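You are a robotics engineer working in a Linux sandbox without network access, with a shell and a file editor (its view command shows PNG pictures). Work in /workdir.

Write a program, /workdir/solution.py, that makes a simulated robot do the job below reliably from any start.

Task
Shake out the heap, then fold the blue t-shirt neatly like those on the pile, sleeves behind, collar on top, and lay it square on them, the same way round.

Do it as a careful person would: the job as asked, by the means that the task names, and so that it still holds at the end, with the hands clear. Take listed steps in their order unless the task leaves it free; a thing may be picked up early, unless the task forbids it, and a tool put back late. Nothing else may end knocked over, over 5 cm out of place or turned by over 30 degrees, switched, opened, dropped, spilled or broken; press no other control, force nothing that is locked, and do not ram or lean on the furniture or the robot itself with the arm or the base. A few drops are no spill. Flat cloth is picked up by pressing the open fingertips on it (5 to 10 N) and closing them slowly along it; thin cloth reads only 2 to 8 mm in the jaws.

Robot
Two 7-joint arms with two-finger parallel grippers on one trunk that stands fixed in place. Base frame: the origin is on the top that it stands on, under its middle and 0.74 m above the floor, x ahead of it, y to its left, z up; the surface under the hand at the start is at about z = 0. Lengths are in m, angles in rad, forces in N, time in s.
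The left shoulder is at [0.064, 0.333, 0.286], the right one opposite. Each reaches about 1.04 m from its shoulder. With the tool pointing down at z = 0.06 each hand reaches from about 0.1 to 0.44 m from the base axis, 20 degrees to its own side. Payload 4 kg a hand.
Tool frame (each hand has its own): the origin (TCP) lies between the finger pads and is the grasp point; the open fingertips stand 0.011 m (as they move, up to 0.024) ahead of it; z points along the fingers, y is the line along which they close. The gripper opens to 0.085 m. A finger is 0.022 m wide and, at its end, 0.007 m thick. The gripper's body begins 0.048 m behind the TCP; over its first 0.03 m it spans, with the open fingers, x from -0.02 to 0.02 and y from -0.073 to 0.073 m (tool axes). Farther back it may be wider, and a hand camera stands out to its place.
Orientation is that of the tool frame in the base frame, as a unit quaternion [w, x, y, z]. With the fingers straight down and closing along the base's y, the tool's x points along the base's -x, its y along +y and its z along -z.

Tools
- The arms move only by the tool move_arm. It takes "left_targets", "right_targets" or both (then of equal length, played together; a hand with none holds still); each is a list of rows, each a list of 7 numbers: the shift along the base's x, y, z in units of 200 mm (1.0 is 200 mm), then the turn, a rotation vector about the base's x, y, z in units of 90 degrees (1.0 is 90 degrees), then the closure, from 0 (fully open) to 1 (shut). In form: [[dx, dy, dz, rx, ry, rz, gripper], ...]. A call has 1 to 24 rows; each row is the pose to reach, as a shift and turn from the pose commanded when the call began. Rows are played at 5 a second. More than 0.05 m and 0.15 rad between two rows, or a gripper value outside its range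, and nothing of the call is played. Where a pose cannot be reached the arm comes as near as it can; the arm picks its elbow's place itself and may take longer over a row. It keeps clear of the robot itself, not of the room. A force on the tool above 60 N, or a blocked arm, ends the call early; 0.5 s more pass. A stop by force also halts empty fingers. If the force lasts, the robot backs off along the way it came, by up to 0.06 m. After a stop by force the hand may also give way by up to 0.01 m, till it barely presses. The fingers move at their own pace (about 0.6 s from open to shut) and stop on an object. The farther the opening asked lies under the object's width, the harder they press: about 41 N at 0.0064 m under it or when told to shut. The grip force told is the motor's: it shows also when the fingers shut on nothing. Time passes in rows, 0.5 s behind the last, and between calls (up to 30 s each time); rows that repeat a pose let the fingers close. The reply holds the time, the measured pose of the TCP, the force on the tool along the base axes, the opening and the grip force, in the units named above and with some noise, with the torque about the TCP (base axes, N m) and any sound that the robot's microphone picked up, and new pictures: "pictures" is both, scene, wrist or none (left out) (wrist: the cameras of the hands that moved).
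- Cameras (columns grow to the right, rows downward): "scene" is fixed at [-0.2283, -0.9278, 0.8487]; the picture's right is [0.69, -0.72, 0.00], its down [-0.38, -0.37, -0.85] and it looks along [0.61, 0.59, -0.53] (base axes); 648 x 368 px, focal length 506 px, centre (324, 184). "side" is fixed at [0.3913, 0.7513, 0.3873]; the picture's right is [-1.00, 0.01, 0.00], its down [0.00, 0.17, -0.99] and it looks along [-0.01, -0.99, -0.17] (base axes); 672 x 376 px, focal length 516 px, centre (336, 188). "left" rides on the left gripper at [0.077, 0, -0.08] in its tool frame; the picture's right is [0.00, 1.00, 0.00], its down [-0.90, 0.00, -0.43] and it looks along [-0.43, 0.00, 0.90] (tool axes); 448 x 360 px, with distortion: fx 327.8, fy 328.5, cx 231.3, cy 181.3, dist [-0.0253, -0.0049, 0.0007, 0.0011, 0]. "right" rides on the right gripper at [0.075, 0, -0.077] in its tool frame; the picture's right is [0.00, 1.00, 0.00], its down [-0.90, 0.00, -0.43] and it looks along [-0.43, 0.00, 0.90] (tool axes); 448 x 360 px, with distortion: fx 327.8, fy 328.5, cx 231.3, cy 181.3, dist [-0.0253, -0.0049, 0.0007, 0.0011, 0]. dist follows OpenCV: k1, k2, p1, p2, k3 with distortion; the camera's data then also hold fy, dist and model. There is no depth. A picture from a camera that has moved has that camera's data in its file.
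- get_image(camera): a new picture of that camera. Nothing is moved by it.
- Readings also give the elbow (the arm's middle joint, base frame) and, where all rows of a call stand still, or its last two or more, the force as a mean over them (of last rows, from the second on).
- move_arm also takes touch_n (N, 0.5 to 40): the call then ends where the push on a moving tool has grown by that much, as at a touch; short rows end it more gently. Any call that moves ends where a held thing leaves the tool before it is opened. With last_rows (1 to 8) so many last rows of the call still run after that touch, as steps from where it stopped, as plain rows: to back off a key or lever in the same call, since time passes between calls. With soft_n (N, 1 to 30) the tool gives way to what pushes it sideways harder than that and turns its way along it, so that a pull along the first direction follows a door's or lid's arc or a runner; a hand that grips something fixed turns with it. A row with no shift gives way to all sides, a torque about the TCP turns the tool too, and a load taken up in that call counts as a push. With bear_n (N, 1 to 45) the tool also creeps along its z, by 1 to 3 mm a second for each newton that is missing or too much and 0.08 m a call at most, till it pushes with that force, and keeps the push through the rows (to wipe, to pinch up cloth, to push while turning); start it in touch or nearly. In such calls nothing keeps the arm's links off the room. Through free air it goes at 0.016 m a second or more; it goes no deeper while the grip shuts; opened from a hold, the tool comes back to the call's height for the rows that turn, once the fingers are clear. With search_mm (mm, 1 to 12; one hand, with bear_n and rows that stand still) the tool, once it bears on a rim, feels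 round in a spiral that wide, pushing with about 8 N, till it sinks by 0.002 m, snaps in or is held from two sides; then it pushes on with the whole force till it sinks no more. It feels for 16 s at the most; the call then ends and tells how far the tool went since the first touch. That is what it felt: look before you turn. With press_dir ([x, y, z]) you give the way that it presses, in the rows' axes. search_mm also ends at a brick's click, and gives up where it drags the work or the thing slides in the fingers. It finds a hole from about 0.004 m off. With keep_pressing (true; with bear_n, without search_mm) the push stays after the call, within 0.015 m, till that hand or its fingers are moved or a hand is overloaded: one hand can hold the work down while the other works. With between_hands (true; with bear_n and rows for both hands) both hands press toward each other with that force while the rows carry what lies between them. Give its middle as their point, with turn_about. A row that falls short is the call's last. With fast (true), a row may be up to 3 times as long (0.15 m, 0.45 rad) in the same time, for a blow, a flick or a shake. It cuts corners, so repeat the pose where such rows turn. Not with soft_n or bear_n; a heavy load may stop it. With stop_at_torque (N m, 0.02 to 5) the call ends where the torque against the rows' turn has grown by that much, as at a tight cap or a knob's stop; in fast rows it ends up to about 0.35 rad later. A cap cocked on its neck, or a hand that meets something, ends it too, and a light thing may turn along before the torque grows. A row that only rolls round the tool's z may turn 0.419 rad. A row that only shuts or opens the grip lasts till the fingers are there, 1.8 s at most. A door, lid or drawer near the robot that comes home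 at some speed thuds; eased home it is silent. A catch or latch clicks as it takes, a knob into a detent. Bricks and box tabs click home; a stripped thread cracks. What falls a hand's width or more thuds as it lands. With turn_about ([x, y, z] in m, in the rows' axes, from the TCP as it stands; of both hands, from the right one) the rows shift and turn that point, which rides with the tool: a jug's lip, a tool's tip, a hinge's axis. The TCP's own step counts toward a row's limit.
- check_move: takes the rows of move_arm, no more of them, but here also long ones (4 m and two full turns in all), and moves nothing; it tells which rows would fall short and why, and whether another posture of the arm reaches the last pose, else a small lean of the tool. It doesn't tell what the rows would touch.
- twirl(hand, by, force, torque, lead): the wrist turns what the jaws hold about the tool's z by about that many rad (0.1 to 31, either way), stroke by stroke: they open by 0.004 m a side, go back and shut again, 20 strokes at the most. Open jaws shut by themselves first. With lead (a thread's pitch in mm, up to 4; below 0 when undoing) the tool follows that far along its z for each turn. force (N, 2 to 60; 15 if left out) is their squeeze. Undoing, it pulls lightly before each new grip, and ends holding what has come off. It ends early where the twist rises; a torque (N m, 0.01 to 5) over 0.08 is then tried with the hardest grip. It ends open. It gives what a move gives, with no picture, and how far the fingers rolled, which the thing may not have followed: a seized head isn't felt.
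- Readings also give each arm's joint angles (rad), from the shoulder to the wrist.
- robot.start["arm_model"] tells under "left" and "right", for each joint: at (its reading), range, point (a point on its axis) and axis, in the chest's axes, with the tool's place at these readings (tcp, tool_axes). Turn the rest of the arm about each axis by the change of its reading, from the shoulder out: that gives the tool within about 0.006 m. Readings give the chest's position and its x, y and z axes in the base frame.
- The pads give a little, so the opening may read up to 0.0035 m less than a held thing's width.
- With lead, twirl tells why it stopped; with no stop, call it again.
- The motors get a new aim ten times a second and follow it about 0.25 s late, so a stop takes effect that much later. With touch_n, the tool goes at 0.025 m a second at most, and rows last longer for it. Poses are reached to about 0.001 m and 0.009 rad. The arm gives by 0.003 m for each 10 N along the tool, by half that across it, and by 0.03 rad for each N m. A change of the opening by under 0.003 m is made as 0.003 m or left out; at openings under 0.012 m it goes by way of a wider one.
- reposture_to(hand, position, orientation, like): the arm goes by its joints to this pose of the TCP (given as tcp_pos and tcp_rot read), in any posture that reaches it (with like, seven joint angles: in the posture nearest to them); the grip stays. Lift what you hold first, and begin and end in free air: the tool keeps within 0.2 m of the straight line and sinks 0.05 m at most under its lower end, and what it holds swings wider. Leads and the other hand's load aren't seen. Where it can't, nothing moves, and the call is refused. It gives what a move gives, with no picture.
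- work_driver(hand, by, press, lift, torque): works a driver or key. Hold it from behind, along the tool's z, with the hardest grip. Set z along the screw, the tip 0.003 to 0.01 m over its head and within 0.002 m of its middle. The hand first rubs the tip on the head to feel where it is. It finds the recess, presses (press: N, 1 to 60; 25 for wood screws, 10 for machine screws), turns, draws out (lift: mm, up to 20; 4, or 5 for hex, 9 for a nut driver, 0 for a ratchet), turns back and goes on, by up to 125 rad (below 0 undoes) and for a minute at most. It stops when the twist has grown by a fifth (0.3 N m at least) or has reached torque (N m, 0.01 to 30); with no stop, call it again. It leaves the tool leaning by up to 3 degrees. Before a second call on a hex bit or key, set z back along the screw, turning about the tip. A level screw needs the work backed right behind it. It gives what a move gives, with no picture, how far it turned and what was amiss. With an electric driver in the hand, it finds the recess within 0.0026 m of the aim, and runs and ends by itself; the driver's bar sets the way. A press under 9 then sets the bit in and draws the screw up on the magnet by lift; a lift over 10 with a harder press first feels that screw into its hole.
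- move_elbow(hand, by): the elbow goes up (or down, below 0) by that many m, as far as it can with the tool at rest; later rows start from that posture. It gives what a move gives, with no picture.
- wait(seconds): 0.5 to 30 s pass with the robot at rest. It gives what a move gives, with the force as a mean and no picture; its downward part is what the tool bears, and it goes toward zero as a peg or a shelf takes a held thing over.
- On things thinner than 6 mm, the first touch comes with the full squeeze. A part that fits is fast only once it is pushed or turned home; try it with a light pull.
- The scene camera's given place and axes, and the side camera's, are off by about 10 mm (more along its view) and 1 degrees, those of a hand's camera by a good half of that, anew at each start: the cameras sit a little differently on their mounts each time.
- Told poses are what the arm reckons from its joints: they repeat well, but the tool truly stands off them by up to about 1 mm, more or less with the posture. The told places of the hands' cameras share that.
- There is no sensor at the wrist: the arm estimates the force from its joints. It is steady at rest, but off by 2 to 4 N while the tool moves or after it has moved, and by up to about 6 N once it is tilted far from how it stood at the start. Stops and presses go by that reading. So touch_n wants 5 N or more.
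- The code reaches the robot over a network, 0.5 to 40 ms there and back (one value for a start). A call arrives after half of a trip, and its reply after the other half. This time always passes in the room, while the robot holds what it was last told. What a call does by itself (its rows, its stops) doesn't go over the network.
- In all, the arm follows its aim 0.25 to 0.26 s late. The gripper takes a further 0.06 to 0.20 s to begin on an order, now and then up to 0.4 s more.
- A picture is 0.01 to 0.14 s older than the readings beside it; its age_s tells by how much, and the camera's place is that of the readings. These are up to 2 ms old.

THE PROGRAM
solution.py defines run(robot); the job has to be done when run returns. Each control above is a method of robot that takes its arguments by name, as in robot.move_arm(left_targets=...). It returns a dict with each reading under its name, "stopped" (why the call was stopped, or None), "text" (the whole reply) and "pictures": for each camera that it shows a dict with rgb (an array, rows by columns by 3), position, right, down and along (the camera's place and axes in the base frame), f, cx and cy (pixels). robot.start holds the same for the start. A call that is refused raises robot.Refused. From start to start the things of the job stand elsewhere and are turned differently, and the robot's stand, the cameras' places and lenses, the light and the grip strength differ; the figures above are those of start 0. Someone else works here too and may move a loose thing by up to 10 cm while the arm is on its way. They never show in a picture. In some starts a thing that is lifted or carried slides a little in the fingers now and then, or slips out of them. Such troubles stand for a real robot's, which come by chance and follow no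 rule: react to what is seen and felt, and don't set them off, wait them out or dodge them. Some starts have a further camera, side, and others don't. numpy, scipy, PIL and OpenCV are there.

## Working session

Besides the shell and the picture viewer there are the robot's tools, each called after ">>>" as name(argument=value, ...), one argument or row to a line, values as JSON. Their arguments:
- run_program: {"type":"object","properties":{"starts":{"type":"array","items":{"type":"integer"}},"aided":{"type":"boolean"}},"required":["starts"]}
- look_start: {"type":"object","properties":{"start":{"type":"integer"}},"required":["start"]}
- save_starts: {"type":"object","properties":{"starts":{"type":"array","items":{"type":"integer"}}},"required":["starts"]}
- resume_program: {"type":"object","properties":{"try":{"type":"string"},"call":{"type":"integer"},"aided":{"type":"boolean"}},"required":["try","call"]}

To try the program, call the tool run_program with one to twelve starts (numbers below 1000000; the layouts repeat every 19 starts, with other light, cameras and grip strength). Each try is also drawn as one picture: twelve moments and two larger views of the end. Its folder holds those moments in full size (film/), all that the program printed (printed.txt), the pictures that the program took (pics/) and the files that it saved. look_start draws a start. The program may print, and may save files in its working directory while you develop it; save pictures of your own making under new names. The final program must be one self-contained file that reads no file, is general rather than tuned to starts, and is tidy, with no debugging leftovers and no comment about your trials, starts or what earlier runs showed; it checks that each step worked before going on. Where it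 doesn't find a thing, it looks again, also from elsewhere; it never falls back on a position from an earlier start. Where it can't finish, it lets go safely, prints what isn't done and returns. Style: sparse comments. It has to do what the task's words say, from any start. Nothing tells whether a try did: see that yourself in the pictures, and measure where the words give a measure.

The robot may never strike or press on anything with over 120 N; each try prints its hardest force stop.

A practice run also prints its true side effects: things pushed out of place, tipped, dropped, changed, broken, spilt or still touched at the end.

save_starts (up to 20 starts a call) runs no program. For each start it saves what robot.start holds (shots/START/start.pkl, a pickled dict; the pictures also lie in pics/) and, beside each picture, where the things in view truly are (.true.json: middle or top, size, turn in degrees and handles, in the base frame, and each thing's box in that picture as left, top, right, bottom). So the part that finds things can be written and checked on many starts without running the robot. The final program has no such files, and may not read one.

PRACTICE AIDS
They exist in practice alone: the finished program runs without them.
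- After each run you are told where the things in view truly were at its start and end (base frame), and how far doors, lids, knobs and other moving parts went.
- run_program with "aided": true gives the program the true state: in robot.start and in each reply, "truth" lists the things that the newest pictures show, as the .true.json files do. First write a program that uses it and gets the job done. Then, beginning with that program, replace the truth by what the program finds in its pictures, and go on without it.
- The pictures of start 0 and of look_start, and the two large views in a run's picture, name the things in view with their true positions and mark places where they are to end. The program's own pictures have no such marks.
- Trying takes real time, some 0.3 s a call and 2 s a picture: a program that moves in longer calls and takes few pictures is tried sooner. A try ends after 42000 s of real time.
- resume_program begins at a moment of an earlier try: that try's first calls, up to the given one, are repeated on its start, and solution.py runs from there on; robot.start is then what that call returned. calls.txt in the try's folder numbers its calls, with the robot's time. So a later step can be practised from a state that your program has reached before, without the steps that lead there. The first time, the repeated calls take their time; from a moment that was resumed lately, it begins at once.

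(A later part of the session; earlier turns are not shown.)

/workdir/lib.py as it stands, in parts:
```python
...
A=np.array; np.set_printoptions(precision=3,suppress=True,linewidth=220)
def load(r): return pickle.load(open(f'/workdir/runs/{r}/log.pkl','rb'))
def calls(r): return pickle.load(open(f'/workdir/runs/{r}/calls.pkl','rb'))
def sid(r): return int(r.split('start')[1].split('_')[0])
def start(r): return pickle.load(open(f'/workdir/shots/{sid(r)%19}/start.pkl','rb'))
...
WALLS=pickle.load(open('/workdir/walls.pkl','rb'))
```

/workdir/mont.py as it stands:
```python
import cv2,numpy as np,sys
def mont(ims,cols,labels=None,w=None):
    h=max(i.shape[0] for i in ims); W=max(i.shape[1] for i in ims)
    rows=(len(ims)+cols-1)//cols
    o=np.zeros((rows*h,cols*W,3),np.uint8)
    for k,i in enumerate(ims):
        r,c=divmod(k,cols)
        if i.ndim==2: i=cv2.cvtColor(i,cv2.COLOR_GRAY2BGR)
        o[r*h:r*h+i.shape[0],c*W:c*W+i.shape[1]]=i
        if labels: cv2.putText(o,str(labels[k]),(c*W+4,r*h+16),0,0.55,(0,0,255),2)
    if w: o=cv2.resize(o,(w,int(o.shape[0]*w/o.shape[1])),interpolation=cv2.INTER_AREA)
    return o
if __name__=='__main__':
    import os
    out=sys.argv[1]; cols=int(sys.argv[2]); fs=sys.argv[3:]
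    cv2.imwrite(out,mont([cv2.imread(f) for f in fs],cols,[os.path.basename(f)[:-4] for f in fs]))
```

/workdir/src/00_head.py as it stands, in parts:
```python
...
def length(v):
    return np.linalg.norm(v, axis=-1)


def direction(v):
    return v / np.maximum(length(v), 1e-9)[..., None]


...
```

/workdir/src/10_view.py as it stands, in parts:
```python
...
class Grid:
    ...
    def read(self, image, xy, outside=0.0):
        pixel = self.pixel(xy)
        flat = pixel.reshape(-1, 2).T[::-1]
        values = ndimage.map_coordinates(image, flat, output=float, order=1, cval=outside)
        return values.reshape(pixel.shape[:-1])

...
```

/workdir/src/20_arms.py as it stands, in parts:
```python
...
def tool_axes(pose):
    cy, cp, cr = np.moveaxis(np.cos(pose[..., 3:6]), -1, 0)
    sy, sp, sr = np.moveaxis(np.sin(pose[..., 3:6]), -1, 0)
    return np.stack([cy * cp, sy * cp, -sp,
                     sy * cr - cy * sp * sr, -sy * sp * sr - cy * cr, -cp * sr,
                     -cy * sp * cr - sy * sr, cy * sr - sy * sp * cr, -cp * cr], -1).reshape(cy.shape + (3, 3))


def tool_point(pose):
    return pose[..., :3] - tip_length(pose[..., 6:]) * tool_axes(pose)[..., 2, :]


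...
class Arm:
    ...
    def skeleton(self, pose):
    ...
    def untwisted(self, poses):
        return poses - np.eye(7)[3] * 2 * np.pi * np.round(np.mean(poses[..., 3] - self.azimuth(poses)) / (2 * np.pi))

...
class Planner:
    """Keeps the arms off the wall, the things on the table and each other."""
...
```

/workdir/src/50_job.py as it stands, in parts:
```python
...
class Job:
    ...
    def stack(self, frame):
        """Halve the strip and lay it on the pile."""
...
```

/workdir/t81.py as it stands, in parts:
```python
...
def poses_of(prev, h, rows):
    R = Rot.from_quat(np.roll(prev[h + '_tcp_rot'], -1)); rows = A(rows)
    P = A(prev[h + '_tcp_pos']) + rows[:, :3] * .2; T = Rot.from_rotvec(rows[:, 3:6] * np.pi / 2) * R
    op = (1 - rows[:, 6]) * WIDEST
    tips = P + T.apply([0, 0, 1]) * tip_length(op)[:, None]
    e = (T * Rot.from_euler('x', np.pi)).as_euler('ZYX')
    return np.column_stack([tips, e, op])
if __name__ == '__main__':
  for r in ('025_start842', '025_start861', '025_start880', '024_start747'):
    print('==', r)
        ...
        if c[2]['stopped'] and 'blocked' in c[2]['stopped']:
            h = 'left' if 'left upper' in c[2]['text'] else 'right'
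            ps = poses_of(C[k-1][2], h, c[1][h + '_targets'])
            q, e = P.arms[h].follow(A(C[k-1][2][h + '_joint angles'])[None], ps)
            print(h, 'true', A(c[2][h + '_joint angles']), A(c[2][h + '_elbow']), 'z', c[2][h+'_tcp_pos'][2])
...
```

```bash
cd /workdir; cat > t83.py <<'EOF'
from lib import *
D = pickle.load(open('ikdata.pkl', 'rb'))
err = A([length(d['ep'] - d['e1']) for d in D])
tv = A([np.abs(np.diff(np.append(d['q0'][4], d['qp'][:, 4]))).sum() for d in D])
mx = A([np.abs(np.diff(np.append(d['q0'][4], d['qp'][:, 4]))).max() for d in D])
for lo, hi in zip(np.arange(0, 1, .05), np.arange(.05, 1.05, .05)):
    m = (mx >= lo) & (mx < hi)
    if m.any(): print('max dq5/row %.2f' % lo, m.sum(), np.percentile(err[m], [50, 90, 99, 100]))
for i in np.argsort(-err)[:45]:
    d = D[i]; print(d['r'], sid(d['r']) % 19, d['k'], d['h'][0], len(d['ps']), '%.3f' % err[i], 'z %.2f>%.2f' % (d['ps'][0, 2], d['ps'][-1, 2]), 'dt %.1f' % d['dt'], np.round(d['q0'], 1), np.round(d['qp'][-1], 1), np.round(d['q1'], 1), 'minq6 %.2f' % np.abs(d['qp'][:, 5]).min(), 'dq5 %.2f' % mx[i])
EOF
python3 t83.py
```

```text
max dq5/row 0.00 6426 [0.002 0.005 0.024 0.394]
max dq5/row 0.05 1747 [0.004 0.011 0.052 0.457]
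max dq5/row 0.10 576 [0.005 0.016 0.046 0.117]
max dq5/row 0.15 247 [0.006 0.025 0.055 0.314]
max dq5/row 0.20 125 [0.012 0.033 0.064 0.085]
max dq5/row 0.25 70 [0.014 0.03  0.039 0.04 ]
max dq5/row 0.30 63 [0.014 0.039 0.216 0.346]
max dq5/row 0.35 47 [0.014 0.12  0.163 0.165]
max dq5/row 0.40 25 [0.017 0.122 0.162 0.171]
max dq5/row 0.45 10 [0.055 0.122 0.165 0.17 ]
max dq5/row 0.50 6 [0.016 0.03  0.038 0.039]
max dq5/row 0.55 5 [0.03  0.069 0.082 0.083]
max dq5/row 0.60 2 [0.049 0.067 0.072 0.072]
max dq5/row 0.65 4 [0.046 0.061 0.063 0.063]
max dq5/row 0.70 1 [0.037 0.037 0.037 0.037]
max dq5/row 0.75 3 [0.025 0.027 0.028 0.028]
023_start664 18 60 r 20 0.457 z 0.31>0.12 dt 5.8 [-1.2 -0.2  0.4  2.  -0.2  1.5  2.1] [ 0.1  0.3 -0.6  2.4 -0.   0.3 -2.6] [-1.7 -1.1 -1.2  2.3 -1.3  1.6 -1.1] minq6 0.29 dq5 0.05
022_start626 18 58 r 16 0.394 z 0.31>0.16 dt 4.9 [-1.2 -0.2  0.4  2.  -0.2  1.5  2.1] [-0.5  0.3 -0.8  2.1  0.   0.8 -1.8] [-2.  -0.9 -1.3  2.1 -1.   1.5 -0.5] minq6 0.77 dq5 0.05
023_start645 18 61 r 20 0.391 z 0.31>0.12 dt 5.9 [-1.1 -0.2  0.5  2.  -0.2  1.5  2.1] [ 0.1  0.2 -0.5  2.4 -0.1  0.3 -2.6] [-1.6 -0.9 -1.4  2.3 -1.3  1.4 -1.2] minq6 0.28 dq5 0.04
025_start975 6 20 r 20 0.346 z 0.26>0.14 dt 19.7 [ 1.1 -0.4  0.6  2.2 -0.1  1.3  1.5] [ 0.8  0.2 -1.   2.3  0.6  0.9 -2.7] [-0.3 -0.7 -1.4  2.3 -0.5  0.9 -1.2] minq6 0.84 dq5 0.35
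023_start637 10 3 r 16 0.314 z 0.32>0.24 dt 3.8 [-0.4 -0.2 -0.2  2.  -0.3  1.1  0.8] [-0.3  0.4 -1.   1.9  0.5  1.3 -2.5] [-1.7 -0.6 -1.6  1.9 -0.3  1.2 -1.4] minq6 0.97 dq5 0.19
022_start609 1 3 r 17 0.286 z 0.31>0.24 dt 4.0 [-0.1 -0.3  0.   2.1 -0.2  1.1  0.7] [-0.2  0.3 -0.8  1.8  0.4  1.3 -2.6] [-1.8 -0.6 -1.7  1.8 -0.3  1.3 -1.6] minq6 1.00 dq5 0.07
022_start614 6 23 r 22 0.274 z 0.26>0.15 dt 10.1 [ 0.8 -0.3 -0.5  2.2  0.2  1.3 -1.6] [ 1.9 -0.2  1.7  2.4  0.1  0.9  2.2] [ 2.  -0.9  1.3  2.4  0.7  1.2  1.2] minq6 0.70 dq5 0.19
024_start704 1 3 r 16 0.260 z 0.31>0.24 dt 3.8 [-0.1 -0.3  0.1  2.  -0.2  1.1  0.7] [-0.2  0.3 -0.9  1.9  0.5  1.3 -2.4] [-1.7 -0.5 -1.7  1.9 -0.2  1.2 -1.5] minq6 0.98 dq5 0.07
025_start823 6 33 r 13 0.240 z 0.25>0.12 dt 3.6 [ 0.6 -0.3  0.   2.2 -0.   1.  -0.1] [ 0.9  0.2  1.1  2.4 -0.5  0.9  2.8] [ 2.  -0.5  1.7  2.4  0.3  0.8  1.7] minq6 0.72 dq5 0.07
023_start630 3 182 l 11 0.174 z 0.11>0.41 dt 2.8 [ 1.3  0.3  0.3  2.4  0.   0.6 -2.6] [ 1.  -0.   1.1  1.5  0.   1.7  0. ] [ 1.8 -0.5  1.2  1.5  0.4  1.8 -0.6] minq6 0.71 dq5 0.07
025_start804 6 23 r 13 0.172 z 0.24>0.12 dt 3.7 [ 0.6 -0.3 -0.   2.2 -0.   1.   0.2] [ 0.7  0.2  0.8  2.4 -0.4  0.8  2.8] [ 2.1 -0.4  1.8  2.4  0.3  0.8  2. ] minq6 0.75 dq5 0.09
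025_start823 6 49 l 4 0.171 z 0.08>0.01 dt 2.1 [ 0.7  0.2 -0.2  2.4  0.5  0.6  0.3] [ 1.2  0.7  0.4  2.5  1.9  0.3 -1.2] [ 1.6  1.   1.1  2.5  1.2 -0.3 -0.5] minq6 0.28 dq5 0.42
025_start766 6 38 l 4 0.170 z 0.08>0.01 dt 2.0 [ 0.8  0.2 -0.2  2.4  0.5  0.6  0.2] [ 1.3  0.7  0.3  2.5  2.   0.4 -1.4] [ 1.7  1.   1.   2.5  1.  -0.3 -0.5] minq6 0.22 dq5 0.49
024_start728 6 37 l 4 0.165 z 0.08>0.01 dt 2.1 [ 0.7  0.1 -0.2  2.4  0.5  0.6  0.2] [ 1.2  0.7  0.4  2.5  1.8  0.3 -1.1] [ 1.6  0.9  1.   2.5  1.2 -0.2 -0.5] minq6 0.33 dq5 0.36
023_start690 6 136 l 4 0.161 z 0.08>0.01 dt 2.0 [ 0.7  0.1 -0.2  2.4  0.5  0.6  0.2] [ 1.2  0.7  0.4  2.5  1.8  0.3 -1.1] [ 1.6  0.9  1.   2.5  1.3 -0.2 -0.6] minq6 0.32 dq5 0.37
025_start899 6 41 l 4 0.150 z 0.08>0.01 dt 2.0 [ 0.7  0.1 -0.2  2.4  0.5  0.6  0.2] [ 1.3  0.7  0.4  2.5  1.8  0.3 -1.1] [ 1.6  0.9  1.   2.5  1.3 -0.2 -0.6] minq6 0.29 dq5 0.38
022_start614 6 131 r 3 0.146 z 0.24>0.23 dt 1.2 [-3.1  0.9 -2.2  2.1  0.6  1.7 -0.1] [-3.4  1.  -2.3  2.2  0.5  1.7 -0.3] [-3.1  1.2 -2.5  2.2  0.5  1.9 -0.7] minq6 1.69 dq5 0.03
024_start747 6 155 l 4 0.142 z 0.08>0.01 dt 2.2 [ 0.7  0.1 -0.2  2.4  0.5  0.6  0.3] [ 1.3  0.7  0.4  2.5  1.8  0.3 -1.1] [ 1.6  0.9  1.   2.5  1.2 -0.1 -0.5] minq6 0.32 dq5 0.38
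022_start614 6 40 l 4 0.140 z 0.08>0.01 dt 1.9 [ 0.7  0.1 -0.2  2.4  0.5  0.6  0.3] [ 1.2  0.7  0.4  2.5  1.8  0.3 -1.1] [ 1.6  0.9  0.9  2.5  1.2 -0.2 -0.5] minq6 0.30 dq5 0.38
024_start747 6 39 r 4 0.135 z 0.08>0.01 dt 2.2 [ 0.7  0.2 -0.1  2.4  0.5  0.7  0.3] [ 1.2  0.8  0.4  2.5  1.6  0.4 -0.9] [ 1.5  0.9  0.9  2.5  1.3 -0.1 -0.6] minq6 0.37 dq5 0.31
025_start861 6 47 l 4 0.135 z 0.08>0.01 dt 2.0 [ 0.7  0.1 -0.2  2.4  0.5  0.6  0.3] [ 1.2  0.7  0.4  2.5  1.8  0.3 -1.1] [ 1.6  0.9  1.   2.5  1.2 -0.2 -0.5] minq6 0.30 dq5 0.40
024_start709 6 38 l 4 0.124 z 0.08>0.01 dt 2.0 [ 0.7  0.1 -0.2  2.4  0.5  0.6  0.3] [ 1.2  0.7  0.4  2.5  1.8  0.3 -1.2] [ 1.6  0.9  1.   2.5  1.2 -0.2 -0.5] minq6 0.26 dq5 0.44
025_start918 6 47 l 4 0.118 z 0.08>0.01 dt 2.0 [ 0.7  0.1 -0.1  2.4  0.5  0.6  0.3] [ 1.3  0.7  0.5  2.5  1.8  0.2 -1.1] [ 1.6  0.9  1.   2.5  1.2 -0.2 -0.5] minq6 0.25 dq5 0.45
023_start690 6 221 l 24 0.117 z 0.25>0.18 dt 12.6 [ 1.8  0.1 -0.5  1.9  0.1  1.2 -0.1] [ 1.1 -0.2  0.7  2.4  0.1  0.8  2.1] [ 1.8 -0.4  1.1  2.4  0.5  0.9  1.6] minq6 0.64 dq5 0.08
025_start785 6 44 l 4 0.117 z 0.08>0.01 dt 2.0 [ 0.7  0.1 -0.2  2.4  0.5  0.6  0.3] [ 1.2  0.7  0.4  2.5  1.8  0.3 -1.1] [ 1.5  0.9  0.9  2.5  1.1 -0.2 -0.3] minq6 0.27 dq5 0.45
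023_start690 6 194 l 24 0.117 z 0.14>0.29 dt 6.5 [ 1.   0.6 -0.2  1.7 -0.   0.3  2.6] [ 1.1 -0.3 -1.1  1.9 -0.1  1.2  0.3] [ 0.8 -0.5 -1.1  1.9 -0.4  1.3  0.7] minq6 0.36 dq5 0.12
023_start690 6 119 r 16 0.116 z 0.34>0.28 dt 3.7 [ 0.4  0.1 -0.4  1.7 -0.3  1.4  1.7] [ 0.3  0.  -1.1  2.   0.3  1.1 -1.2] [-0.3 -0.3 -1.4  2.  -0.   1.  -0.8] minq6 0.96 dq5 0.10
025_start842 6 98 r 1 0.108 z 0.40>0.40 dt 3.0 [ 0.7 -0.1 -0.   1.9  0.1  1.9  0.1] [ 0.7 -0.2 -0.   1.8  0.1  2.1  0.1] [-0.4 -0.3 -0.8  1.8  0.1  2.   0.5] minq6 2.08 dq5 0.01
024_start728 6 177 l 4 0.107 z 0.08>0.01 dt 2.3 [ 0.8  0.2 -0.   2.5  0.6  0.7  0.3] [ 1.3  0.8  0.5  2.5  1.7  0.3 -0.9] [ 1.6  1.   0.9  2.5  1.4 -0.1 -0.6] minq6 0.28 dq5 0.36
025_start937 6 44 l 4 0.102 z 0.08>0.01 dt 1.9 [ 0.7  0.1 -0.2  2.4  0.5  0.6  0.3] [ 1.2  0.7  0.4  2.5  1.9  0.3 -1.1] [ 1.5  0.8  0.9  2.5  1.1 -0.1 -0.4] minq6 0.26 dq5 0.48
022_start609 1 59 r 16 0.092 z 0.37>0.30 dt 4.0 [ 0.4 -0.2 -0.   1.8  0.2  1.4 -1. ] [ 1.   0.1  1.3  1.9 -0.3  1.4  2. ] [ 1.5 -0.2  1.6  1.9 -0.1  1.3  1.7] minq6 1.15 dq5 0.09
025_start861 6 20 r 17 0.091 z 0.25>0.17 dt 4.5 [ 0.9 -0.4  0.5  2.2 -0.1  1.3  1.7] [ 0.2 -0.1 -1.1  2.4  0.3  0.7 -1.6] [-0.2 -0.3 -1.2  2.4 -0.1  0.7 -1.1] minq6 0.71 dq5 0.11
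024_start728 6 124 r 16 0.088 z 0.34>0.28 dt 3.8 [ 0.3  0.1 -0.4  1.7 -0.3  1.4  1.7] [ 0.1 -0.  -1.3  2.   0.3  1.1 -1.2] [-0.3 -0.2 -1.4  2.   0.   1.  -0.9] minq6 0.96 dq5 0.13
024_start747 6 302 l 4 0.085 z 0.09>0.00 dt 1.5 [ 1.1  0.4  0.4  2.1 -0.8  0.8  1.9] [ 0.8  0.7  0.1  2.2 -1.5  0.6  2.7] [ 0.5  0.8 -0.3  2.2 -1.3  0.3  2.6] minq6 0.59 dq5 0.20
023_start652 6 39 l 4 0.083 z 0.08>0.01 dt 2.0 [ 0.7  0.1 -0.2  2.4  0.5  0.6  0.3] [ 1.2  0.7  0.4  2.5  1.9  0.2 -1.1] [ 1.5  0.8  0.9  2.5  1.1 -0.1 -0.3] minq6 0.24 dq5 0.56
024_start747 6 165 r 4 0.079 z 0.09>0.00 dt 1.7 [0.9 0.2 0.1 2.4 0.9 0.5 1. ] [ 1.1  0.7  0.4  2.5  1.8  0.2 -0.1] [ 1.4  0.8  0.8  2.5  1.2 -0.1  0.6] minq6 0.21 dq5 0.31
022_start633 6 119 r 16 0.078 z 0.34>0.28 dt 3.9 [ 0.3  0.1 -0.4  1.7 -0.3  1.4  1.7] [ 0.1  0.  -1.3  2.   0.3  1.1 -1.2] [-0.3 -0.2 -1.4  2.   0.   1.  -0.9] minq6 0.96 dq5 0.13
024_start747 6 125 r 16 0.077 z 0.34>0.28 dt 4.0 [ 0.5  0.1 -0.2  1.7 -0.3  1.4  1.7] [ 0.4 -0.  -0.9  2.   0.3  1.1 -1.2] [-0.3 -0.2 -1.4  2.   0.1  1.  -0.9] minq6 0.96 dq5 0.08
025_start937 6 26 r 13 0.076 z 0.30>0.20 dt 10.2 [ 1.  -0.3 -0.4  2.2  0.2  1.3 -1.7] [ 1.5 -0.3  1.   2.3  0.1  0.9  0.8] [ 1.7 -0.5  1.1  2.3  0.3  1.   0.5] minq6 0.93 dq5 0.04
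024_start703 0 6 r 17 0.073 z 0.31>0.24 dt 4.0 [-0.3 -0.2  0.6  2.  -0.2  1.3  1.5] [-1.1 -0.1 -0.8  2.2  0.3  1.1 -1.7] [-1.6 -0.2 -1.2  2.2  0.1  1.  -1.4] minq6 0.90 dq5 0.05
022_start633 6 37 l 4 0.072 z 0.08>0.01 dt 2.0 [ 0.6  0.1 -0.2  2.4  0.5  0.6  0.3] [ 1.2  0.6  0.4  2.5  1.9  0.2 -1.1] [ 1.4  0.8  0.9  2.5  1.1 -0.1 -0.3] minq6 0.21 dq5 0.65
024_start747 6 356 l 12 0.071 z 0.03>0.31 dt 3.1 [1.  0.7 0.3 2.5 1.5 0.3 0.1] [ 0.5 -0.4 -0.4  2.  -0.   1.5  0.9] [ 0.2 -0.5 -0.5  2.  -0.1  1.5  1.1] minq6 0.29 dq5 0.31
023_start671 6 78 l 24 0.070 z 0.26>0.24 dt 6.9 [ 1.6  0.1 -0.8  1.9  0.1  1.2 -0.1] [ 1.6 -0.2  0.   2.2  0.   1.2 -1.3] [ 2.4 -0.3  0.6  2.2  0.1  1.2 -1.5] minq6 0.91 dq5 0.08
023_start671 6 32 r 13 0.068 z 0.26>0.16 dt 8.4 [ 1.8 -0.3 -0.1  2.2  0.4  1.3 -1.3] [ 1.9 -0.3  1.   2.5  0.3  0.7  0.6] [ 2.2 -0.4  1.1  2.5  0.6  0.7  0.3] minq6 0.65 dq5 0.05
023_start631 4 124 r 15 0.068 z 0.42>0.12 dt 5.4 [ 1.   0.3  0.1  1.1  0.2  1.9 -1.9] [ 0.2  0.4  0.2  2.  -0.1  0.7  0.9] [-0.3  0.4 -0.4  2.   0.2  0.7  0.6] minq6 0.73 dq5 0.05
```

```bash
cd /workdir; cat > t84.py <<'EOF'
from lib import *
D = pickle.load(open('ikdata.pkl', 'rb'))
n = 0
for d in D:
    if np.abs(d['qp'][-1] - d['q0']).max() < 0.03 and (abs(d['q0'][4]) > 0.9 or abs(d['q0'][6]) > 2.6) and n < 40:
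        n += 1; print(d['r'], len(d['ps']), 'dt %.1f' % d['dt'], np.round(d['q0'], 2), np.round(d['q1'] - d['qp'][-1], 3))
EOF
python3 t84.py
```

```text
022_start610 1 dt 1.3 [ 0.7   0.62  0.27  2.27 -0.92  0.52 -0.44] [-0.008 -0.001 -0.008  0.003 -0.01  -0.007  0.013]
022_start611 5 dt 1.9 [ 2.02 -0.14  0.89  1.5   0.09  1.73 -2.67] [-0.001 -0.002 -0.001  0.001  0.001 -0.    -0.001]
022_start611 1 dt 1.7 [ 0.06  0.67 -0.56  2.46 -1.13 -0.17 -1.18] [-0.006  0.001 -0.008 -0.002  0.004 -0.006  0.   ]
022_start614 1 dt 1.5 [-0.09  0.6  -0.18  2.48 -0.24  0.28  2.66] [ 0.002 -0.     0.001 -0.     0.002 -0.    -0.004]
022_start614 1 dt 1.2 [ 0.99  0.58  0.45  2.45 -0.98  0.29  1.92] [ 0.01   0.003  0.015 -0.005  0.015  0.011 -0.018]
022_start614 1 dt 1.3 [-1.75 -0.68 -2.62  2.16 -0.74  0.49  2.84] [ 0.     0.001 -0.002  0.003 -0.004 -0.008  0.002]
022_start614 1 dt 1.7 [ 1.69  0.62  0.48  2.33 -0.99  0.24  0.4 ] [-0.005 -0.002 -0.009  0.004 -0.004 -0.009  0.006]
022_start614 5 dt 1.7 [ 1.32 -0.26 -0.02  1.72 -0.39  1.83 -2.71] [ 0.012 -0.002  0.012  0.001 -0.001  0.    -0.   ]
022_start615 1 dt 1.7 [ 0.54  0.78 -0.02  2.12 -1.53  0.56  2.71] [-0.003  0.001 -0.001 -0.002  0.002 -0.     0.001]
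022_start615 1 dt 1.7 [ 0.76  0.6   0.42  2.48 -1.68  0.42 -0.53] [-0.003 -0.001 -0.004 -0.006  0.012 -0.005 -0.017]
022_start620 1 dt 1.5 [ 0.32  0.92 -0.24  1.54  0.93  0.46  1.9 ] [ 0.007 -0.001  0.006  0.004  0.004 -0.005 -0.006]
022_start620 5 dt 1.9 [0.05 0.06 0.09 1.36 0.   1.68 2.66] [-0.011  0.    -0.015  0.002  0.     0.001 -0.004]
022_start623 1 dt 1.2 [-0.57  0.88 -0.51  1.67  0.92  0.63  1.92] [-0.004  0.002 -0.005 -0.    -0.001  0.002  0.008]
022_start623 1 dt 1.3 [ 0.71  0.75  0.28  2.17 -1.52  0.71 -0.43] [ 0.     0.001 -0.001 -0.002  0.006  0.002 -0.002]
022_start633 1 dt 1.7 [-0.08  0.59 -0.17  2.48 -0.24  0.28  2.7 ] [-0.002  0.    -0.001  0.001  0.001 -0.005 -0.006]
022_start633 1 dt 1.9 [ 1.18  0.56  0.17  2.48  0.04  0.28 -2.64] [-0.002  0.002 -0.002 -0.006 -0.002  0.009  0.004]
022_start633 1 dt 1.4 [-1.7  -0.59 -2.64  2.46 -1.02  0.31  1.14] [-0.008  0.002 -0.008  0.003 -0.012 -0.01   0.007]
022_start633 1 dt 1.2 [1.04 0.7  0.08 2.25 1.14 0.52 0.36] [-0.     0.001 -0.006 -0.008 -0.008  0.01   0.01 ]
022_start633 1 dt 1.2 [1.15 0.71 0.26 2.33 1.28 0.38 0.3 ] [ 0.001  0.001 -0.007 -0.005 -0.009  0.009  0.012]
023_start628 1 dt 1.3 [ 0.46  0.92 -0.49  1.58  0.93  0.68  1.81] [ 0.007  0.001  0.002 -0.006 -0.001  0.008 -0.002]
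023_start628 1 dt 1.2 [ 1.24  0.55 -0.04  2.43  0.04  0.18  2.62] [ 0.004  0.001  0.001 -0.003  0.004  0.004 -0.004]
023_start628 1 dt 1.2 [ 0.75  0.81 -0.08  2.34 -1.18  0.64 -0.02] [ 0.001  0.     0.001 -0.003  0.004  0.002 -0.002]
023_start628 1 dt 1.4 [ 1.3   0.55  0.05  2.47  0.01  0.16 -2.66] [-0.006 -0.004 -0.004 -0.003  0.     0.008  0.005]
023_start628 1 dt 1.4 [ 1.02  0.71 -0.14  2.09 -0.2   0.7   2.74] [ 0.003 -0.005  0.001  0.006  0.001 -0.009 -0.007]
023_start630 1 dt 1.3 [ 0.2   0.62 -0.42  2.46 -0.99 -0.1  -1.33] [-0.024  0.008 -0.033  0.005  0.009 -0.023 -0.007]
023_start630 5 dt 1.8 [ 1.32  0.01  0.12  1.41 -0.09  1.72 -2.68] [-0.055  0.002 -0.045 -0.002 -0.007  0.     0.009]
023_start630 5 dt 1.9 [-0.25 -0.09  0.14  1.5   0.02  1.72  2.65] [ 0.009  0.004  0.004  0.001  0.002  0.    -0.006]
023_start640 1 dt 1.5 [ 1.01  0.97  0.01  1.25 -0.01  0.91  2.66] [ 0.004 -0.003  0.002  0.006  0.005 -0.007 -0.005]
023_start640 1 dt 1.3 [ 0.76  0.78 -0.12  2.33 -1.2   0.58 -0.11] [ 0.004 -0.001  0.001 -0.002  0.004 -0.001 -0.006]
023_start640 3 dt 1.6 [ 1.35  0.96 -0.1   1.3   0.98  0.51 -1.18] [-0.001  0.001 -0.001 -0.001 -0.003  0.004  0.005]
023_start645 1 dt 1.5 [ 0.78  0.87  0.48  1.86 -1.18  1.02  2.62] [ 0.001 -0.003 -0.004  0.001 -0.002 -0.007  0.003]
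023_start652 1 dt 1.6 [-0.12  0.6  -0.2   2.48 -0.25  0.28  2.66] [ 0.001 -0.    -0.001  0.     0.003 -0.003 -0.006]
023_start671 1 dt 1.3 [-0.1   0.6  -0.18  2.48 -0.25  0.28  2.68] [-0.006 -0.003 -0.009  0.005 -0.    -0.011  0.002]
023_start683 1 dt 1.4 [ 1.07  0.77  0.54  2.13 -1.6   0.69  2.33] [ 0.003 -0.006  0.    -0.001  0.005 -0.003  0.   ]
023_start683 3 dt 2.1 [ 1.32  1.29  0.25  0.77 -1.33  1.13  0.99] [ 0.007  0.006  0.026 -0.006 -0.022  0.014  0.002]
023_start690 5 dt 1.7 [ 1.26 -0.36 -0.    1.74 -0.13  2.03 -2.7 ] [ 0.    -0.004  0.006  0.004 -0.    -0.001  0.004]
023_start690 1 dt 1.2 [ 0.91  0.56  0.37  2.46 -0.92  0.24  1.87] [ 0.011  0.003  0.016 -0.006  0.015  0.015 -0.018]
023_start690 3 dt 1.3 [ 1.01  0.8  -0.2   2.17  2.13  0.65  0.24] [ 0.     0.007  0.001 -0.006 -0.016 -0.006  0.005]
023_start690 1 dt 1.2 [ 3.01  0.79  0.48  2.49  0.87  0.26 -2.86] [ 0.002  0.001 -0.002 -0.001 -0.005  0.004 -0.001]
023_start690 5 dt 2.0 [ 0.99 -0.15  0.25  1.64 -0.04  1.23  2.66] [-0.03   0.003 -0.026 -0.004 -0.004  0.002  0.005]
```

```bash
cd /workdir; cat > t85.py <<'EOF'
from lib import *
D = pickle.load(open('ikdata.pkl', 'rb'))
err = A([length(d['ep'] - d['e1']) for d in D])
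rng = np.random.default_rng(0)
D = [d for d, e in zip(D, err) if len(d['ps']) <= 12 and not d['fast'] and d['dt'] < 1.0 + 0.35 * len(d['ps']) and (e > 0.012 or rng.random() < 0.06)]
print(len(D))
arms = {k: Planner(start('x_start%d' % k)).arms for k in range(19)}
M = 12
arm = [arms[sid(d['r']) % 19][d['h']] for d in D]
PT, AX, AT, TCP, TOOL = (A([getattr(a, n) for a in arm]) for n in ('points', 'axes', 'at', 'tcp', 'tool'))
PS = A([np.vstack([d['ps'], np.tile(d['ps'][-1], (M - len(d['ps']), 1))]) for d in D]); NR = A([len(d['ps']) for d in D])
Q0, Q1, E1 = (A([d[n] for d in D]) for n in ('q0', 'q1', 'e1'))
G, GA = tool_point(PS), tool_axes(PS)
def fk(q):
    turn, shift, piv, sp = np.tile(np.eye(3), (len(q), 1, 1)), 0, [], []
    for i in range(7):
        piv.append((turn @ PT[:, i, :, None])[..., 0] + shift); sp.append((turn @ AX[:, i, :, None])[..., 0])
        turn = turn @ Rotation.from_rotvec((q[:, i] - AT[:, i])[:, None] * AX[:, i]).as_matrix()
        shift = piv[-1] - (turn @ PT[:, i, :, None])[..., 0]
    return (turn @ TCP[..., None])[..., 0] + shift, turn, A(piv), A(sp)
def follow(w, mode, gain=1.0, its=4, pull=None, damp=1e-4):
    q = Q0.copy()
    for k in range(M):
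        prev = q.copy(); act = (k < NR)[:, None]
        for it in range(its):
            tcp, turn, piv, sp = fk(q)
            J = np.concatenate([np.cross(sp, tcp - piv), sp], -1).swapaxes(0, 1) * w[:, None]
            miss = np.hstack([G[:, k] - tcp, np.cross(TOOL @ turn.swapaxes(1, 2), GA[:, k]).sum(1) / 2])
            want = {'none': 0 * q, 'prev': prev - q, 'start': Q0 - q}[mode] * gain / w * (it < its - 1)
            if pull is not None: want = want + pull(q) * (it == 0)
            miss = miss - (want[:, None] @ J)[:, 0]
            s = (J @ np.linalg.solve(J.swapaxes(1, 2) @ J + damp * np.eye(6), miss[..., None]))[..., 0] + want
            q = q + act * np.clip(s * w, -.4, .4)
    return q, fk(q)[2][3]
def rep(name, *a, **k):
    q, e = follow(*a, **k); er = length(e - E1); print(name, np.percentile(er, [25, 50, 75, 90, 97, 100]), 'mean %.4f' % er.mean(), flush=True); return er
if __name__ == '__main__':
    one = np.ones(7)
    rep('none', one, 'none', its=2); rep('none4', one, 'none'); rep('prev', one, 'prev'); rep('start', one, 'start'); rep('start.3', one, 'start', .3); rep('start.1', one, 'start', .1)
    for dm in (1e-3, 3e-3, 1e-2): rep('damp %g' % dm, one, 'none', damp=dm, its=8)
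    for ww in (.85, .7, .5): rep('wrist %g' % ww, A([1, 1, 1, 1, ww, ww, ww]), 'none', its=2); rep('wrist57 %g' % ww, A([1, 1, 1, 1, ww, 1, ww]), 'none', its=2)
EOF
time python3 t85.py
```

```text
628
none [0.002 0.008 0.02  0.03  0.089 0.182] mean 0.0158
none4 [0.002 0.008 0.02  0.031 0.088 0.182] mean 0.0158
prev [0.002 0.005 0.014 0.028 0.077 0.218] mean 0.0137
start [0.003 0.009 0.028 0.069 0.128 0.277] mean 0.0245
start.3 [0.002 0.008 0.024 0.056 0.146 0.274] mean 0.0226
start.1 [0.002 0.006 0.02  0.036 0.103 0.222] mean 0.0171
damp 0.001 [0.002 0.006 0.018 0.029 0.092 0.186] mean 0.0150
damp 0.003 [0.002 0.006 0.016 0.027 0.088 0.195] mean 0.0143
damp 0.01 [0.002 0.005 0.015 0.026 0.086 0.196] mean 0.0140
wrist 0.85 [0.003 0.008 0.02  0.035 0.066 0.226] mean 0.0162
wrist57 0.85 [0.003 0.008 0.02  0.034 0.063 0.245] mean 0.0160
wrist 0.7 [0.003 0.01  0.022 0.041 0.126 0.3  ] mean 0.0205
wrist57 0.7 [0.003 0.009 0.023 0.039 0.155 0.28 ] mean 0.0209
wrist 0.5 [0.004 0.014 0.031 0.094 0.203 0.34 ] mean 0.0327
wrist57 0.5 [0.004 0.015 0.033 0.098 0.194 0.337] mean 0.0335
real	0m1.871s
user	0m2.017s
sys	0m0.052s
```

```bash
cd /workdir; cat > t86.py <<'EOF'
from t85 import *
LIM = A([3.054, 2.199, 3.054, 2.531, 3.054, 2.042, 3.054])
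def model(x, p):
    w = np.exp(np.insert(x[:6], 0, 0)); k = x[6:13]
    return follow(w, 'prev', gain=x[13], its=4, pull=None) if p == 0 else follow2(w, k, p)
def follow2(w, k, p, its=4):
    q = Q0.copy()
    for r in range(M):
        prev = q.copy(); act = (r < NR)[:, None]
        tcp0 = fk(q)[0]
        for it in range(its):
            tcp, turn, piv, sp = fk(q)
            J = np.concatenate([np.cross(sp, tcp - piv), sp], -1).swapaxes(0, 1) * w[:, None]
            miss = np.hstack([G[:, r] - tcp, np.cross(TOOL @ turn.swapaxes(1, 2), GA[:, r]).sum(1) / 2])
            size = length(q - prev)[:, None]
            want = ((prev - q) / w - size * w * k * np.sign(q) * np.abs(q / LIM) ** p) * (it < its - 1)
            miss = miss - (want[:, None] @ J)[:, 0]
            s = (J @ np.linalg.solve(J.swapaxes(1, 2) @ J + 1e-4 * np.eye(6), miss[..., None]))[..., 0] + want
            q = q + act * np.clip(s * w, -.4, .4)
    return q, fk(q)[2][3]
for p in (0, 1, 3):
    f = lambda x: (model(x, p)[1] - E1).ravel()
    x0 = np.zeros(14); x0[13] = 1
    res = optimize.least_squares(lambda x: np.append(f(x), 0.003 * (x - x0)), x0, loss='soft_l1', f_scale=0.01, diff_step=None, max_nfev=15, x_scale=0.1)
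    er = length(model(res.x, p)[1] - E1); print(p, np.exp(res.x[:6]), res.x[6:], np.percentile(er, [25, 50, 75, 90, 97, 100]), er.mean(), flush=True)
EOF
time python3 t86.py
```

```text
628
0 [1.402 1.029 1.571 0.881 1.379 0.938] [0.    0.    0.    0.    0.    0.    0.    0.513] [0.002 0.005 0.011 0.019 0.037 0.195] 0.009340078807646339
1 [1.135 1.05  3.259 0.932 1.149 0.903] [ 0.044  1.593 -0.227  0.494  0.011  0.044 -0.053  1.   ] [0.002 0.006 0.012 0.02  0.036 0.175] 0.009674473078758431
3 [0.695 0.982 4.309 1.273 0.943 0.892] [ 0.317  3.84   0.272 -0.325  3.752  0.826  0.324  1.   ] [0.002 0.006 0.014 0.024 0.081 0.208] 0.013486510855314687
real	0m43.813s
user	0m47.226s
sys	0m0.060s
```

```bash
cd /workdir; cat > t87.py <<'EOF'
from t81 import *
def follow(self, joints, poses, w=np.ones(7), gain=0, its=2):
    angles, elbows = [], []
    for goal, axes in zip(tool_point(poses), tool_axes(poses)):
        prev = joints
        for it in range(its + 1):
            turn, shift, pivots, spins = np.tile(np.eye(3), (len(joints), 1, 1)), 0, [], []
            for point, axis, change in zip(self.points, self.axes, (joints - self.at).T):
                pivots.append(turn @ point + shift); spins.append(turn @ axis)
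                turn = turn @ Rotation.from_rotvec(np.outer(change, axis)).as_matrix()
                shift = pivots[-1] - turn @ point
            if it == its: break
            tcp = turn @ self.tcp + shift
            J = np.concatenate([np.cross(spins, tcp - pivots), spins], -1).swapaxes(0, 1) * w[:, None]
            want = gain * (prev - joints) / w * (it < its - 1)
            miss = np.hstack([goal - tcp, np.cross(self.tool @ turn.swapaxes(1, 2), axes).sum(1) / 2]) - (want[:, None] @ J)[:, 0]
            s = (J @ np.linalg.solve(J.swapaxes(1, 2) @ J + 1e-4 * np.eye(6), miss[..., None]))[..., 0] + want
            joints = joints + np.clip(s * w, -.4, .4)
        angles.append(joints); elbows.append(pivots[3])
    return np.stack(angles, 1), np.stack(elbows, 1)
if __name__ == '__main__':
  for r in ('025_start842', '025_start861', '025_start880', '024_start747'):
    print('==', r)
    C = calls(r); P = Planner(start(r)); P.wall = WALLS[6]
    for k, c in enumerate(C):
        if c[2]['stopped'] and 'blocked' in c[2]['stopped']:
            h = 'left' if 'left upper' in c[2]['text'] else 'right'
            ps = poses_of(C[k-1][2], h, c[1][h + '_targets'])
            print(h, 'true', A(c[2][h + '_joint angles']), A(c[2][h + '_elbow']), 'z', c[2][h+'_tcp_pos'][2])
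            for w, g, its in ((A([1, 1.4, 1.03, 1.57, .88, 1.38, .94]), .5, 4), (A([1, 1.4, 1, 1.5, .9, 1.4, .9]), 0, 2), (A([1, 1.4, 1, 1.5, .7, 1.4, .7]), 0, 2), (A([1, 1, 1, 1, .5, 1, .5]), 0, 2)):
                q, e = follow(P.arms[h], A(C[k-1][2][h + '_joint angles'])[None], ps, w, g, its)
                print('   ', q[0, -1], e[0, :, 0], e[0, -1])
            break
EOF
python3 t87.py
```

```text
== 025_start842
right true [ 0.513  0.791 -0.705  2.114 -1.164 -0.138  1.939] [ 0.321 -0.19   0.585] z 0.062
    [ 0.39   1.024 -0.9    2.125 -1.011 -0.37   1.931] [0.19  0.272 0.373 0.393] [ 0.393 -0.202  0.509]
    [ 0.604  0.74  -0.51   2.145 -1.486  0.099  2.269] [0.188 0.258 0.29  0.295] [ 0.295 -0.175  0.599]
    [ 0.353  1.072 -0.973  2.124 -1.078 -0.437  2.026] [0.196 0.277 0.388 0.407] [ 0.407 -0.211  0.492]
    [ 0.415  0.996 -0.854  2.126 -0.955 -0.331  1.858] [0.204 0.281 0.361 0.384] [ 0.384 -0.196  0.518]
== 025_start861
left true [ 0.672  0.962 -0.649  1.812 -1.143 -0.04   2.056] [0.333 0.122 0.529] z 0.0486
    [ 0.892  0.911 -0.234  1.809 -1.725  0.28   2.466] [0.184 0.226 0.271 0.273] [0.273 0.075 0.545]
    [ 0.799  0.939 -0.379  1.804 -1.745  0.176  2.544] [0.184 0.226 0.287 0.3  ] [0.3   0.092 0.536]
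    [ 0.613  1.043 -0.693  1.798 -1.224 -0.075  2.16 ] [0.191 0.245 0.329 0.36 ] [0.36  0.127 0.501]
    [ 0.632  1.028 -0.657  1.798 -1.037 -0.048  1.956] [0.199 0.26  0.333 0.353] [0.353 0.123 0.506]
== 025_start880
left true [ 0.009  0.689 -1.026  2.423  1.311  1.028 -0.492] [0.323 0.336 0.614] z 0.0821
    [ 1.556  0.984  0.96   2.493  1.105 -0.131 -0.357] [0.148 0.174 0.133 0.073] [ 0.073 -0.023  0.514]
    [ 1.302  0.717  0.538  2.473  1.544  0.334 -0.842] [0.15  0.18  0.151 0.14 ] [0.14  0.063 0.601]
    [ 1.568  0.989  0.975  2.496  1.159 -0.144 -0.412] [0.148 0.172 0.131 0.069] [ 0.069 -0.024  0.513]
    [ 1.535  0.958  0.919  2.493  0.9   -0.095 -0.156] [0.143 0.163 0.124 0.08 ] [ 0.08  -0.017  0.524]
== 024_start747
left true [ 0.386  0.773 -0.422  2.185 -1.131  0.237  2.449] [0.333 0.225 0.589] z 0.0287
    [ 0.572  0.744 -0.156  2.202 -1.414  0.408  2.706] [0.192 0.233 0.283 0.302] [0.302 0.18  0.596]
    [ 0.553  0.747 -0.182  2.201 -1.404  0.391  2.699] [0.192 0.233 0.285 0.306] [0.306 0.185 0.595]
    [ 0.359  0.801 -0.455  2.194 -1.199  0.204  2.527] [0.197 0.247 0.314 0.343] [0.343 0.23  0.581]
    [ 0.285  0.834 -0.563  2.191 -0.947  0.13   2.29 ] [0.205 0.263 0.334 0.359] [0.359 0.249 0.571]
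```

```bash
cd /workdir; cat > t88.py <<'EOF'
from lib import *
import matplotlib; matplotlib.use('Agg'); import matplotlib.pyplot as plt
D = pickle.load(open('ikdata.pkl', 'rb'))
arms = {k: Planner(start('x_start%d' % k)).arms for k in range(19)}
R = []
for d in D:
    p = d['ps'][-1]
    if p[2] > 0.03 or d['ps'][0, 2] < 0.05: continue
    a = arms[sid(d['r']) % 19][d['h']]
    axes, tcp, wrist, elbow = a.skeleton(p)
    side = direction(np.cross(wrist - a.shoulder, elbow - a.shoulder)); fore = direction(wrist - elbow); fwd = np.cross(side, fore)
    s, c = axes[2] @ side, -axes[2] @ fwd
    R.append((s, c, (d['e1'] - elbow) @ side, sid(d['r']) % 19, a.joints(a.untwisted(p[None])[0])[5], WALLS[sid(d['r']) % 19][1] - d['e1'][:2] @ WALLS[sid(d['r']) % 19][0]))
R = A(R); print(len(R), np.corrcoef(R[:, 1], R[:, 4])[0, 1])
f, ax = plt.subplots(1, 2, figsize=(16, 8))
sc = ax[0].scatter(R[:, 0], R[:, 1], c=R[:, 2], cmap='coolwarm', vmin=-.2, vmax=.2, s=np.where(R[:, 3] == 6, 40, 12), edgecolors='k', linewidths=.2); plt.colorbar(sc); ax[0].set_xlabel('s'); ax[0].set_ylabel('c')
ax[1].scatter(R[:, 3] + np.random.rand(len(R)) * .5, R[:, 5], s=8); ax[1].set_ylim(0, .3); ax[1].grid(); ax[1].set_ylabel('elbow to wall')
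plt.savefig('v/a.png', dpi=70)
EOF
python3 t88.py
```

```text
Traceback (most recent call last):
  File "/workdir/t88.py", line 2, in <module>
    import matplotlib; matplotlib.use('Agg'); import matplotlib.pyplot as plt
    ^^^^^^^^^^^^^^^^^
ModuleNotFoundError: No module named 'matplotlib'
```

```bash
cd /workdir; python3 - <<'EOF'
s=open('t88.py').read()
s=s.replace("import matplotlib; matplotlib.use('Agg'); import matplotlib.pyplot as plt\n","")
s=s[:s.index("f, ax = plt")]+'''
if np.corrcoef(R[:, 1], R[:, 4])[0, 1] < 0: R[:, 1] *= -1
for c0 in np.arange(-.4, .9, .1):
    out = []
    for s0, s1 in ((0, .05), (.05, .15), (.15, .25), (.25, .35), (.35, .5), (.5, 1)):
        m = (R[:, 1] >= c0) & (R[:, 1] < c0 + .1) & (np.abs(R[:, 0]) >= s0) & (np.abs(R[:, 0]) < s1)
        v = R[m, 2] * np.sign(R[m, 0])
        out.append('%3d(%2d) %5.2f %5.2f %5.2f' % (m.sum(), (R[m, 3] == 6).sum(), *np.percentile(v, [0, 50, 100])) if m.any() else ' ' * 25)
    print('c %5.2f' % c0, ' | '.join(out))
for k in range(19):
    m = R[:, 3] == k
    if m.any(): print(k, m.sum(), np.sort(R[m, 5])[:5])
for k in range(19):
    e = [WALLS[k][1] - d['e1'][:2] @ WALLS[k][0] for d in D if sid(d['r']) % 19 == k]
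    if e: print('all', k, len(e), np.sort(e)[:6])
'''
open('t88.py','w').write(s)
EOF
python3 t88.py
```

```text
1148 0.9316434762073604
c -0.40                           |                           |                           |                           |   1( 1)  0.10  0.10  0.10 |   1( 1)  0.05  0.05  0.05
c -0.30                           |                           |   2( 0) -0.10 -0.10 -0.09 |   1( 1)  0.10  0.10  0.10 |   1( 1)  0.05  0.05  0.05 |   4( 4) -0.09 -0.00  0.03
c -0.20                           |   4( 0) -0.10 -0.09 -0.05 |   1( 0)  0.05  0.05  0.05 |   2( 0) -0.11 -0.11 -0.10 |  15(15) -0.12 -0.01  0.02 |   3( 3) -0.21 -0.01 -0.01
c -0.10                           |   7( 1) -0.05 -0.04 -0.03 |  12( 6) -0.11 -0.07  0.07 |  15(15) -0.10 -0.08  0.10 |  20(19) -0.18 -0.10 -0.00 |  35(35) -0.22 -0.05  0.03
c -0.00   8( 7) -0.06 -0.02  0.00 |   3( 2) -0.03 -0.03 -0.02 |   3( 3) -0.05 -0.05  0.01 |   1( 0)  0.10  0.10  0.10 |   9( 4) -0.12 -0.08  0.05 |   4( 3) -0.05 -0.01 -0.01
c  0.10 119(64) -0.10 -0.00  0.07 |   9( 9) -0.08 -0.02  0.09 |   4( 1) -0.06 -0.04 -0.02 |   2( 1) -0.06 -0.03 -0.01 |                           |   2( 1) -0.10 -0.07 -0.03
c  0.20 181(103) -0.08 -0.00  0.11 |  39(27) -0.07 -0.04  0.04 |  22(15) -0.08 -0.04  0.05 |   5( 1) -0.04 -0.01  0.05 |   7( 2) -0.06 -0.02  0.08 |   3( 1) -0.05 -0.03 -0.00
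c  0.30 139(43) -0.10 -0.00  0.10 |  26(19) -0.09 -0.01  0.05 |  16( 0) -0.03 -0.01  0.03 |   4( 0) -0.08 -0.04  0.03 |   2( 0) -0.06 -0.06 -0.05 |   3( 0) -0.03 -0.02  0.00
c  0.40 104(23) -0.10  0.00  0.12 |   9( 4) -0.08 -0.01  0.11 |   3( 1) -0.07  0.03  0.10 |   3( 0) -0.05 -0.04 -0.01 |   3( 1) -0.06 -0.01  0.03 |   2( 1)  0.00  0.05  0.09
c  0.50  80( 6) -0.10 -0.00  0.09 |   4( 2)  0.01  0.04  0.07 |   4( 2) -0.09  0.03  0.07 |   3( 1) -0.07 -0.03 -0.01 |   2( 0) -0.07 -0.06 -0.05 |                          
c  0.60  74( 3) -0.12  0.00  0.12 |  25(18) -0.07  0.00  0.05 |   8( 7) -0.03 -0.00  0.04 |   1( 0) -0.04 -0.04 -0.04 |   1( 1) -0.02 -0.02 -0.02 |                          
c  0.70  49( 1) -0.09 -0.02  0.12 |   8( 2) -0.07 -0.01  0.05 |   2( 0) -0.04 -0.04 -0.03 |   1( 0) -0.01 -0.01 -0.01 |                           |                          
c  0.80   7( 0) -0.07  0.02  0.05 |   3( 0) -0.02  0.02  0.04 |   6( 0) -0.11  0.01  0.04 |                           |                           |                          
0 36 [0.286 0.301 0.303 0.314 0.317]
1 94 [0.097 0.118 0.125 0.127 0.13 ]
2 36 [0.125 0.127 0.135 0.138 0.164]
3 96 [0.265 0.283 0.285 0.286 0.288]
4 77 [0.129 0.129 0.134 0.141 0.148]
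5 18 [0.121 0.126 0.158 0.205 0.224]
6 483 [0.079 0.094 0.097 0.098 0.098]
7 36 [0.092 0.098 0.113 0.115 0.192]
8 47 [0.099 0.1   0.1   0.105 0.106]
9 36 [0.155 0.157 0.157 0.162 0.166]
10 24 [0.118 0.15  0.151 0.166 0.168]
12 18 [0.093 0.1   0.101 0.165 0.173]
13 57 [0.138 0.146 0.15  0.152 0.153]
15 18 [0.293 0.297 0.298 0.306 0.307]
18 72 [0.285 0.289 0.301 0.301 0.303]
all 0 244 [0.286 0.288 0.301 0.303 0.303 0.303]
all 1 665 [0.091 0.092 0.092 0.097 0.098 0.099]
all 2 242 [0.099 0.099 0.099 0.107 0.123 0.124]
all 3 650 [0.265 0.265 0.277 0.283 0.284 0.285]
all 4 755 [0.104 0.124 0.128 0.129 0.129 0.13 ]
all 5 116 [0.116 0.121 0.122 0.123 0.126 0.131]
all 6 4551 [0.068 0.071 0.071 0.078 0.079 0.083]
all 7 264 [0.077 0.092 0.092 0.097 0.098 0.099]
all 8 323 [0.095 0.099 0.099 0.099 0.099 0.1  ]
all 9 248 [0.111 0.112 0.121 0.125 0.146 0.146]
all 10 160 [0.118 0.118 0.144 0.148 0.149 0.15 ]
all 12 130 [0.093 0.093 0.095 0.1   0.1   0.101]
all 13 349 [0.114 0.116 0.117 0.131 0.132 0.133]
all 15 132 [0.293 0.294 0.297 0.298 0.298 0.299]
all 18 528 [0.285 0.285 0.289 0.29  0.301 0.301]
```

```bash
cd /workdir; cat > t89.py <<'EOF'
from t85 import *
for w in ([1,1,1,1,1,1,1], [1, 1.4, 1, 1.5, .9, 1.4, .9], [1, 1.4, 1, 1.5, .8, 1.4, .8], [1, 1.4, 1, 1.5, .7, 1.4, .7], [1, 1.4, 1, 1.5, .7, 1.4, 1], [1, 1.4, 1, 1.5, .75, 1.4, .85], [1, 2, 1, 2, .85, 2, .85], [1, 2, 1, 2, 1, 2, 1], [1, 3, 1, 3, 1, 3, 1], [1, 3, 1, 3, .85, 3, .85]):
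    rep(str(w), A(w, float), 'none', its=2)
for w in ([1,1,1,1,1,1,1], [1, 1.4, 1, 1.5, .9, 1.4, .9], [1, 1.4, 1, 1.5, .8, 1.4, .8], [1, 1, 1, 1, .85, 1, .85]):
    for g in (.5, 1): rep(str(w) + str(g), A(w, float), 'prev', gain=g, its=3)
EOF
python3 t89.py
```

```text
628
[1, 1, 1, 1, 1, 1, 1] [0.002 0.008 0.02  0.03  0.089 0.182] mean 0.0158
[1, 1.4, 1, 1.5, 0.9, 1.4, 0.9] [0.002 0.007 0.02  0.032 0.067 0.237] mean 0.0159
[1, 1.4, 1, 1.5, 0.8, 1.4, 0.8] [0.003 0.009 0.021 0.036 0.073 0.239] mean 0.0164
[1, 1.4, 1, 1.5, 0.7, 1.4, 0.7] [0.003 0.009 0.022 0.039 0.166 0.288] mean 0.0218
[1, 1.4, 1, 1.5, 0.7, 1.4, 1] [0.003 0.008 0.021 0.035 0.068 0.252] mean 0.0161
[1, 1.4, 1, 1.5, 0.75, 1.4, 0.85] [0.003 0.008 0.02  0.036 0.068 0.243] mean 0.0160
[1, 2, 1, 2, 0.85, 2, 0.85] [0.003 0.008 0.02  0.035 0.066 0.249] mean 0.0160
[1, 2, 1, 2, 1, 2, 1] [0.002 0.007 0.019 0.032 0.079 0.182] mean 0.0154
[1, 3, 1, 3, 1, 3, 1] [0.002 0.007 0.019 0.032 0.081 0.182] mean 0.0154
[1, 3, 1, 3, 0.85, 3, 0.85] [0.002 0.008 0.019 0.036 0.066 0.249] mean 0.0160
[1, 1, 1, 1, 1, 1, 1]0.5 [0.002 0.005 0.014 0.026 0.093 0.202] mean 0.0136
[1, 1, 1, 1, 1, 1, 1]1 [0.002 0.005 0.015 0.03  0.078 0.225] mean 0.0144
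[1, 1.4, 1, 1.5, 0.9, 1.4, 0.9]0.5 [0.002 0.005 0.013 0.021 0.042 0.228] mean 0.0113
[1, 1.4, 1, 1.5, 0.9, 1.4, 0.9]1 [0.002 0.006 0.013 0.021 0.039 0.193] mean 0.0099
[1, 1.4, 1, 1.5, 0.8, 1.4, 0.8]0.5 [0.003 0.006 0.013 0.025 0.068 0.318] mean 0.0144
[1, 1.4, 1, 1.5, 0.8, 1.4, 0.8]1 [0.002 0.007 0.015 0.028 0.114 0.258] mean 0.0152
[1, 1, 1, 1, 0.85, 1, 0.85]0.5 [0.002 0.006 0.014 0.022 0.045 0.232] mean 0.0114
[1, 1, 1, 1, 0.85, 1, 0.85]1 [0.002 0.006 0.013 0.023 0.042 0.254] mean 0.0116
```

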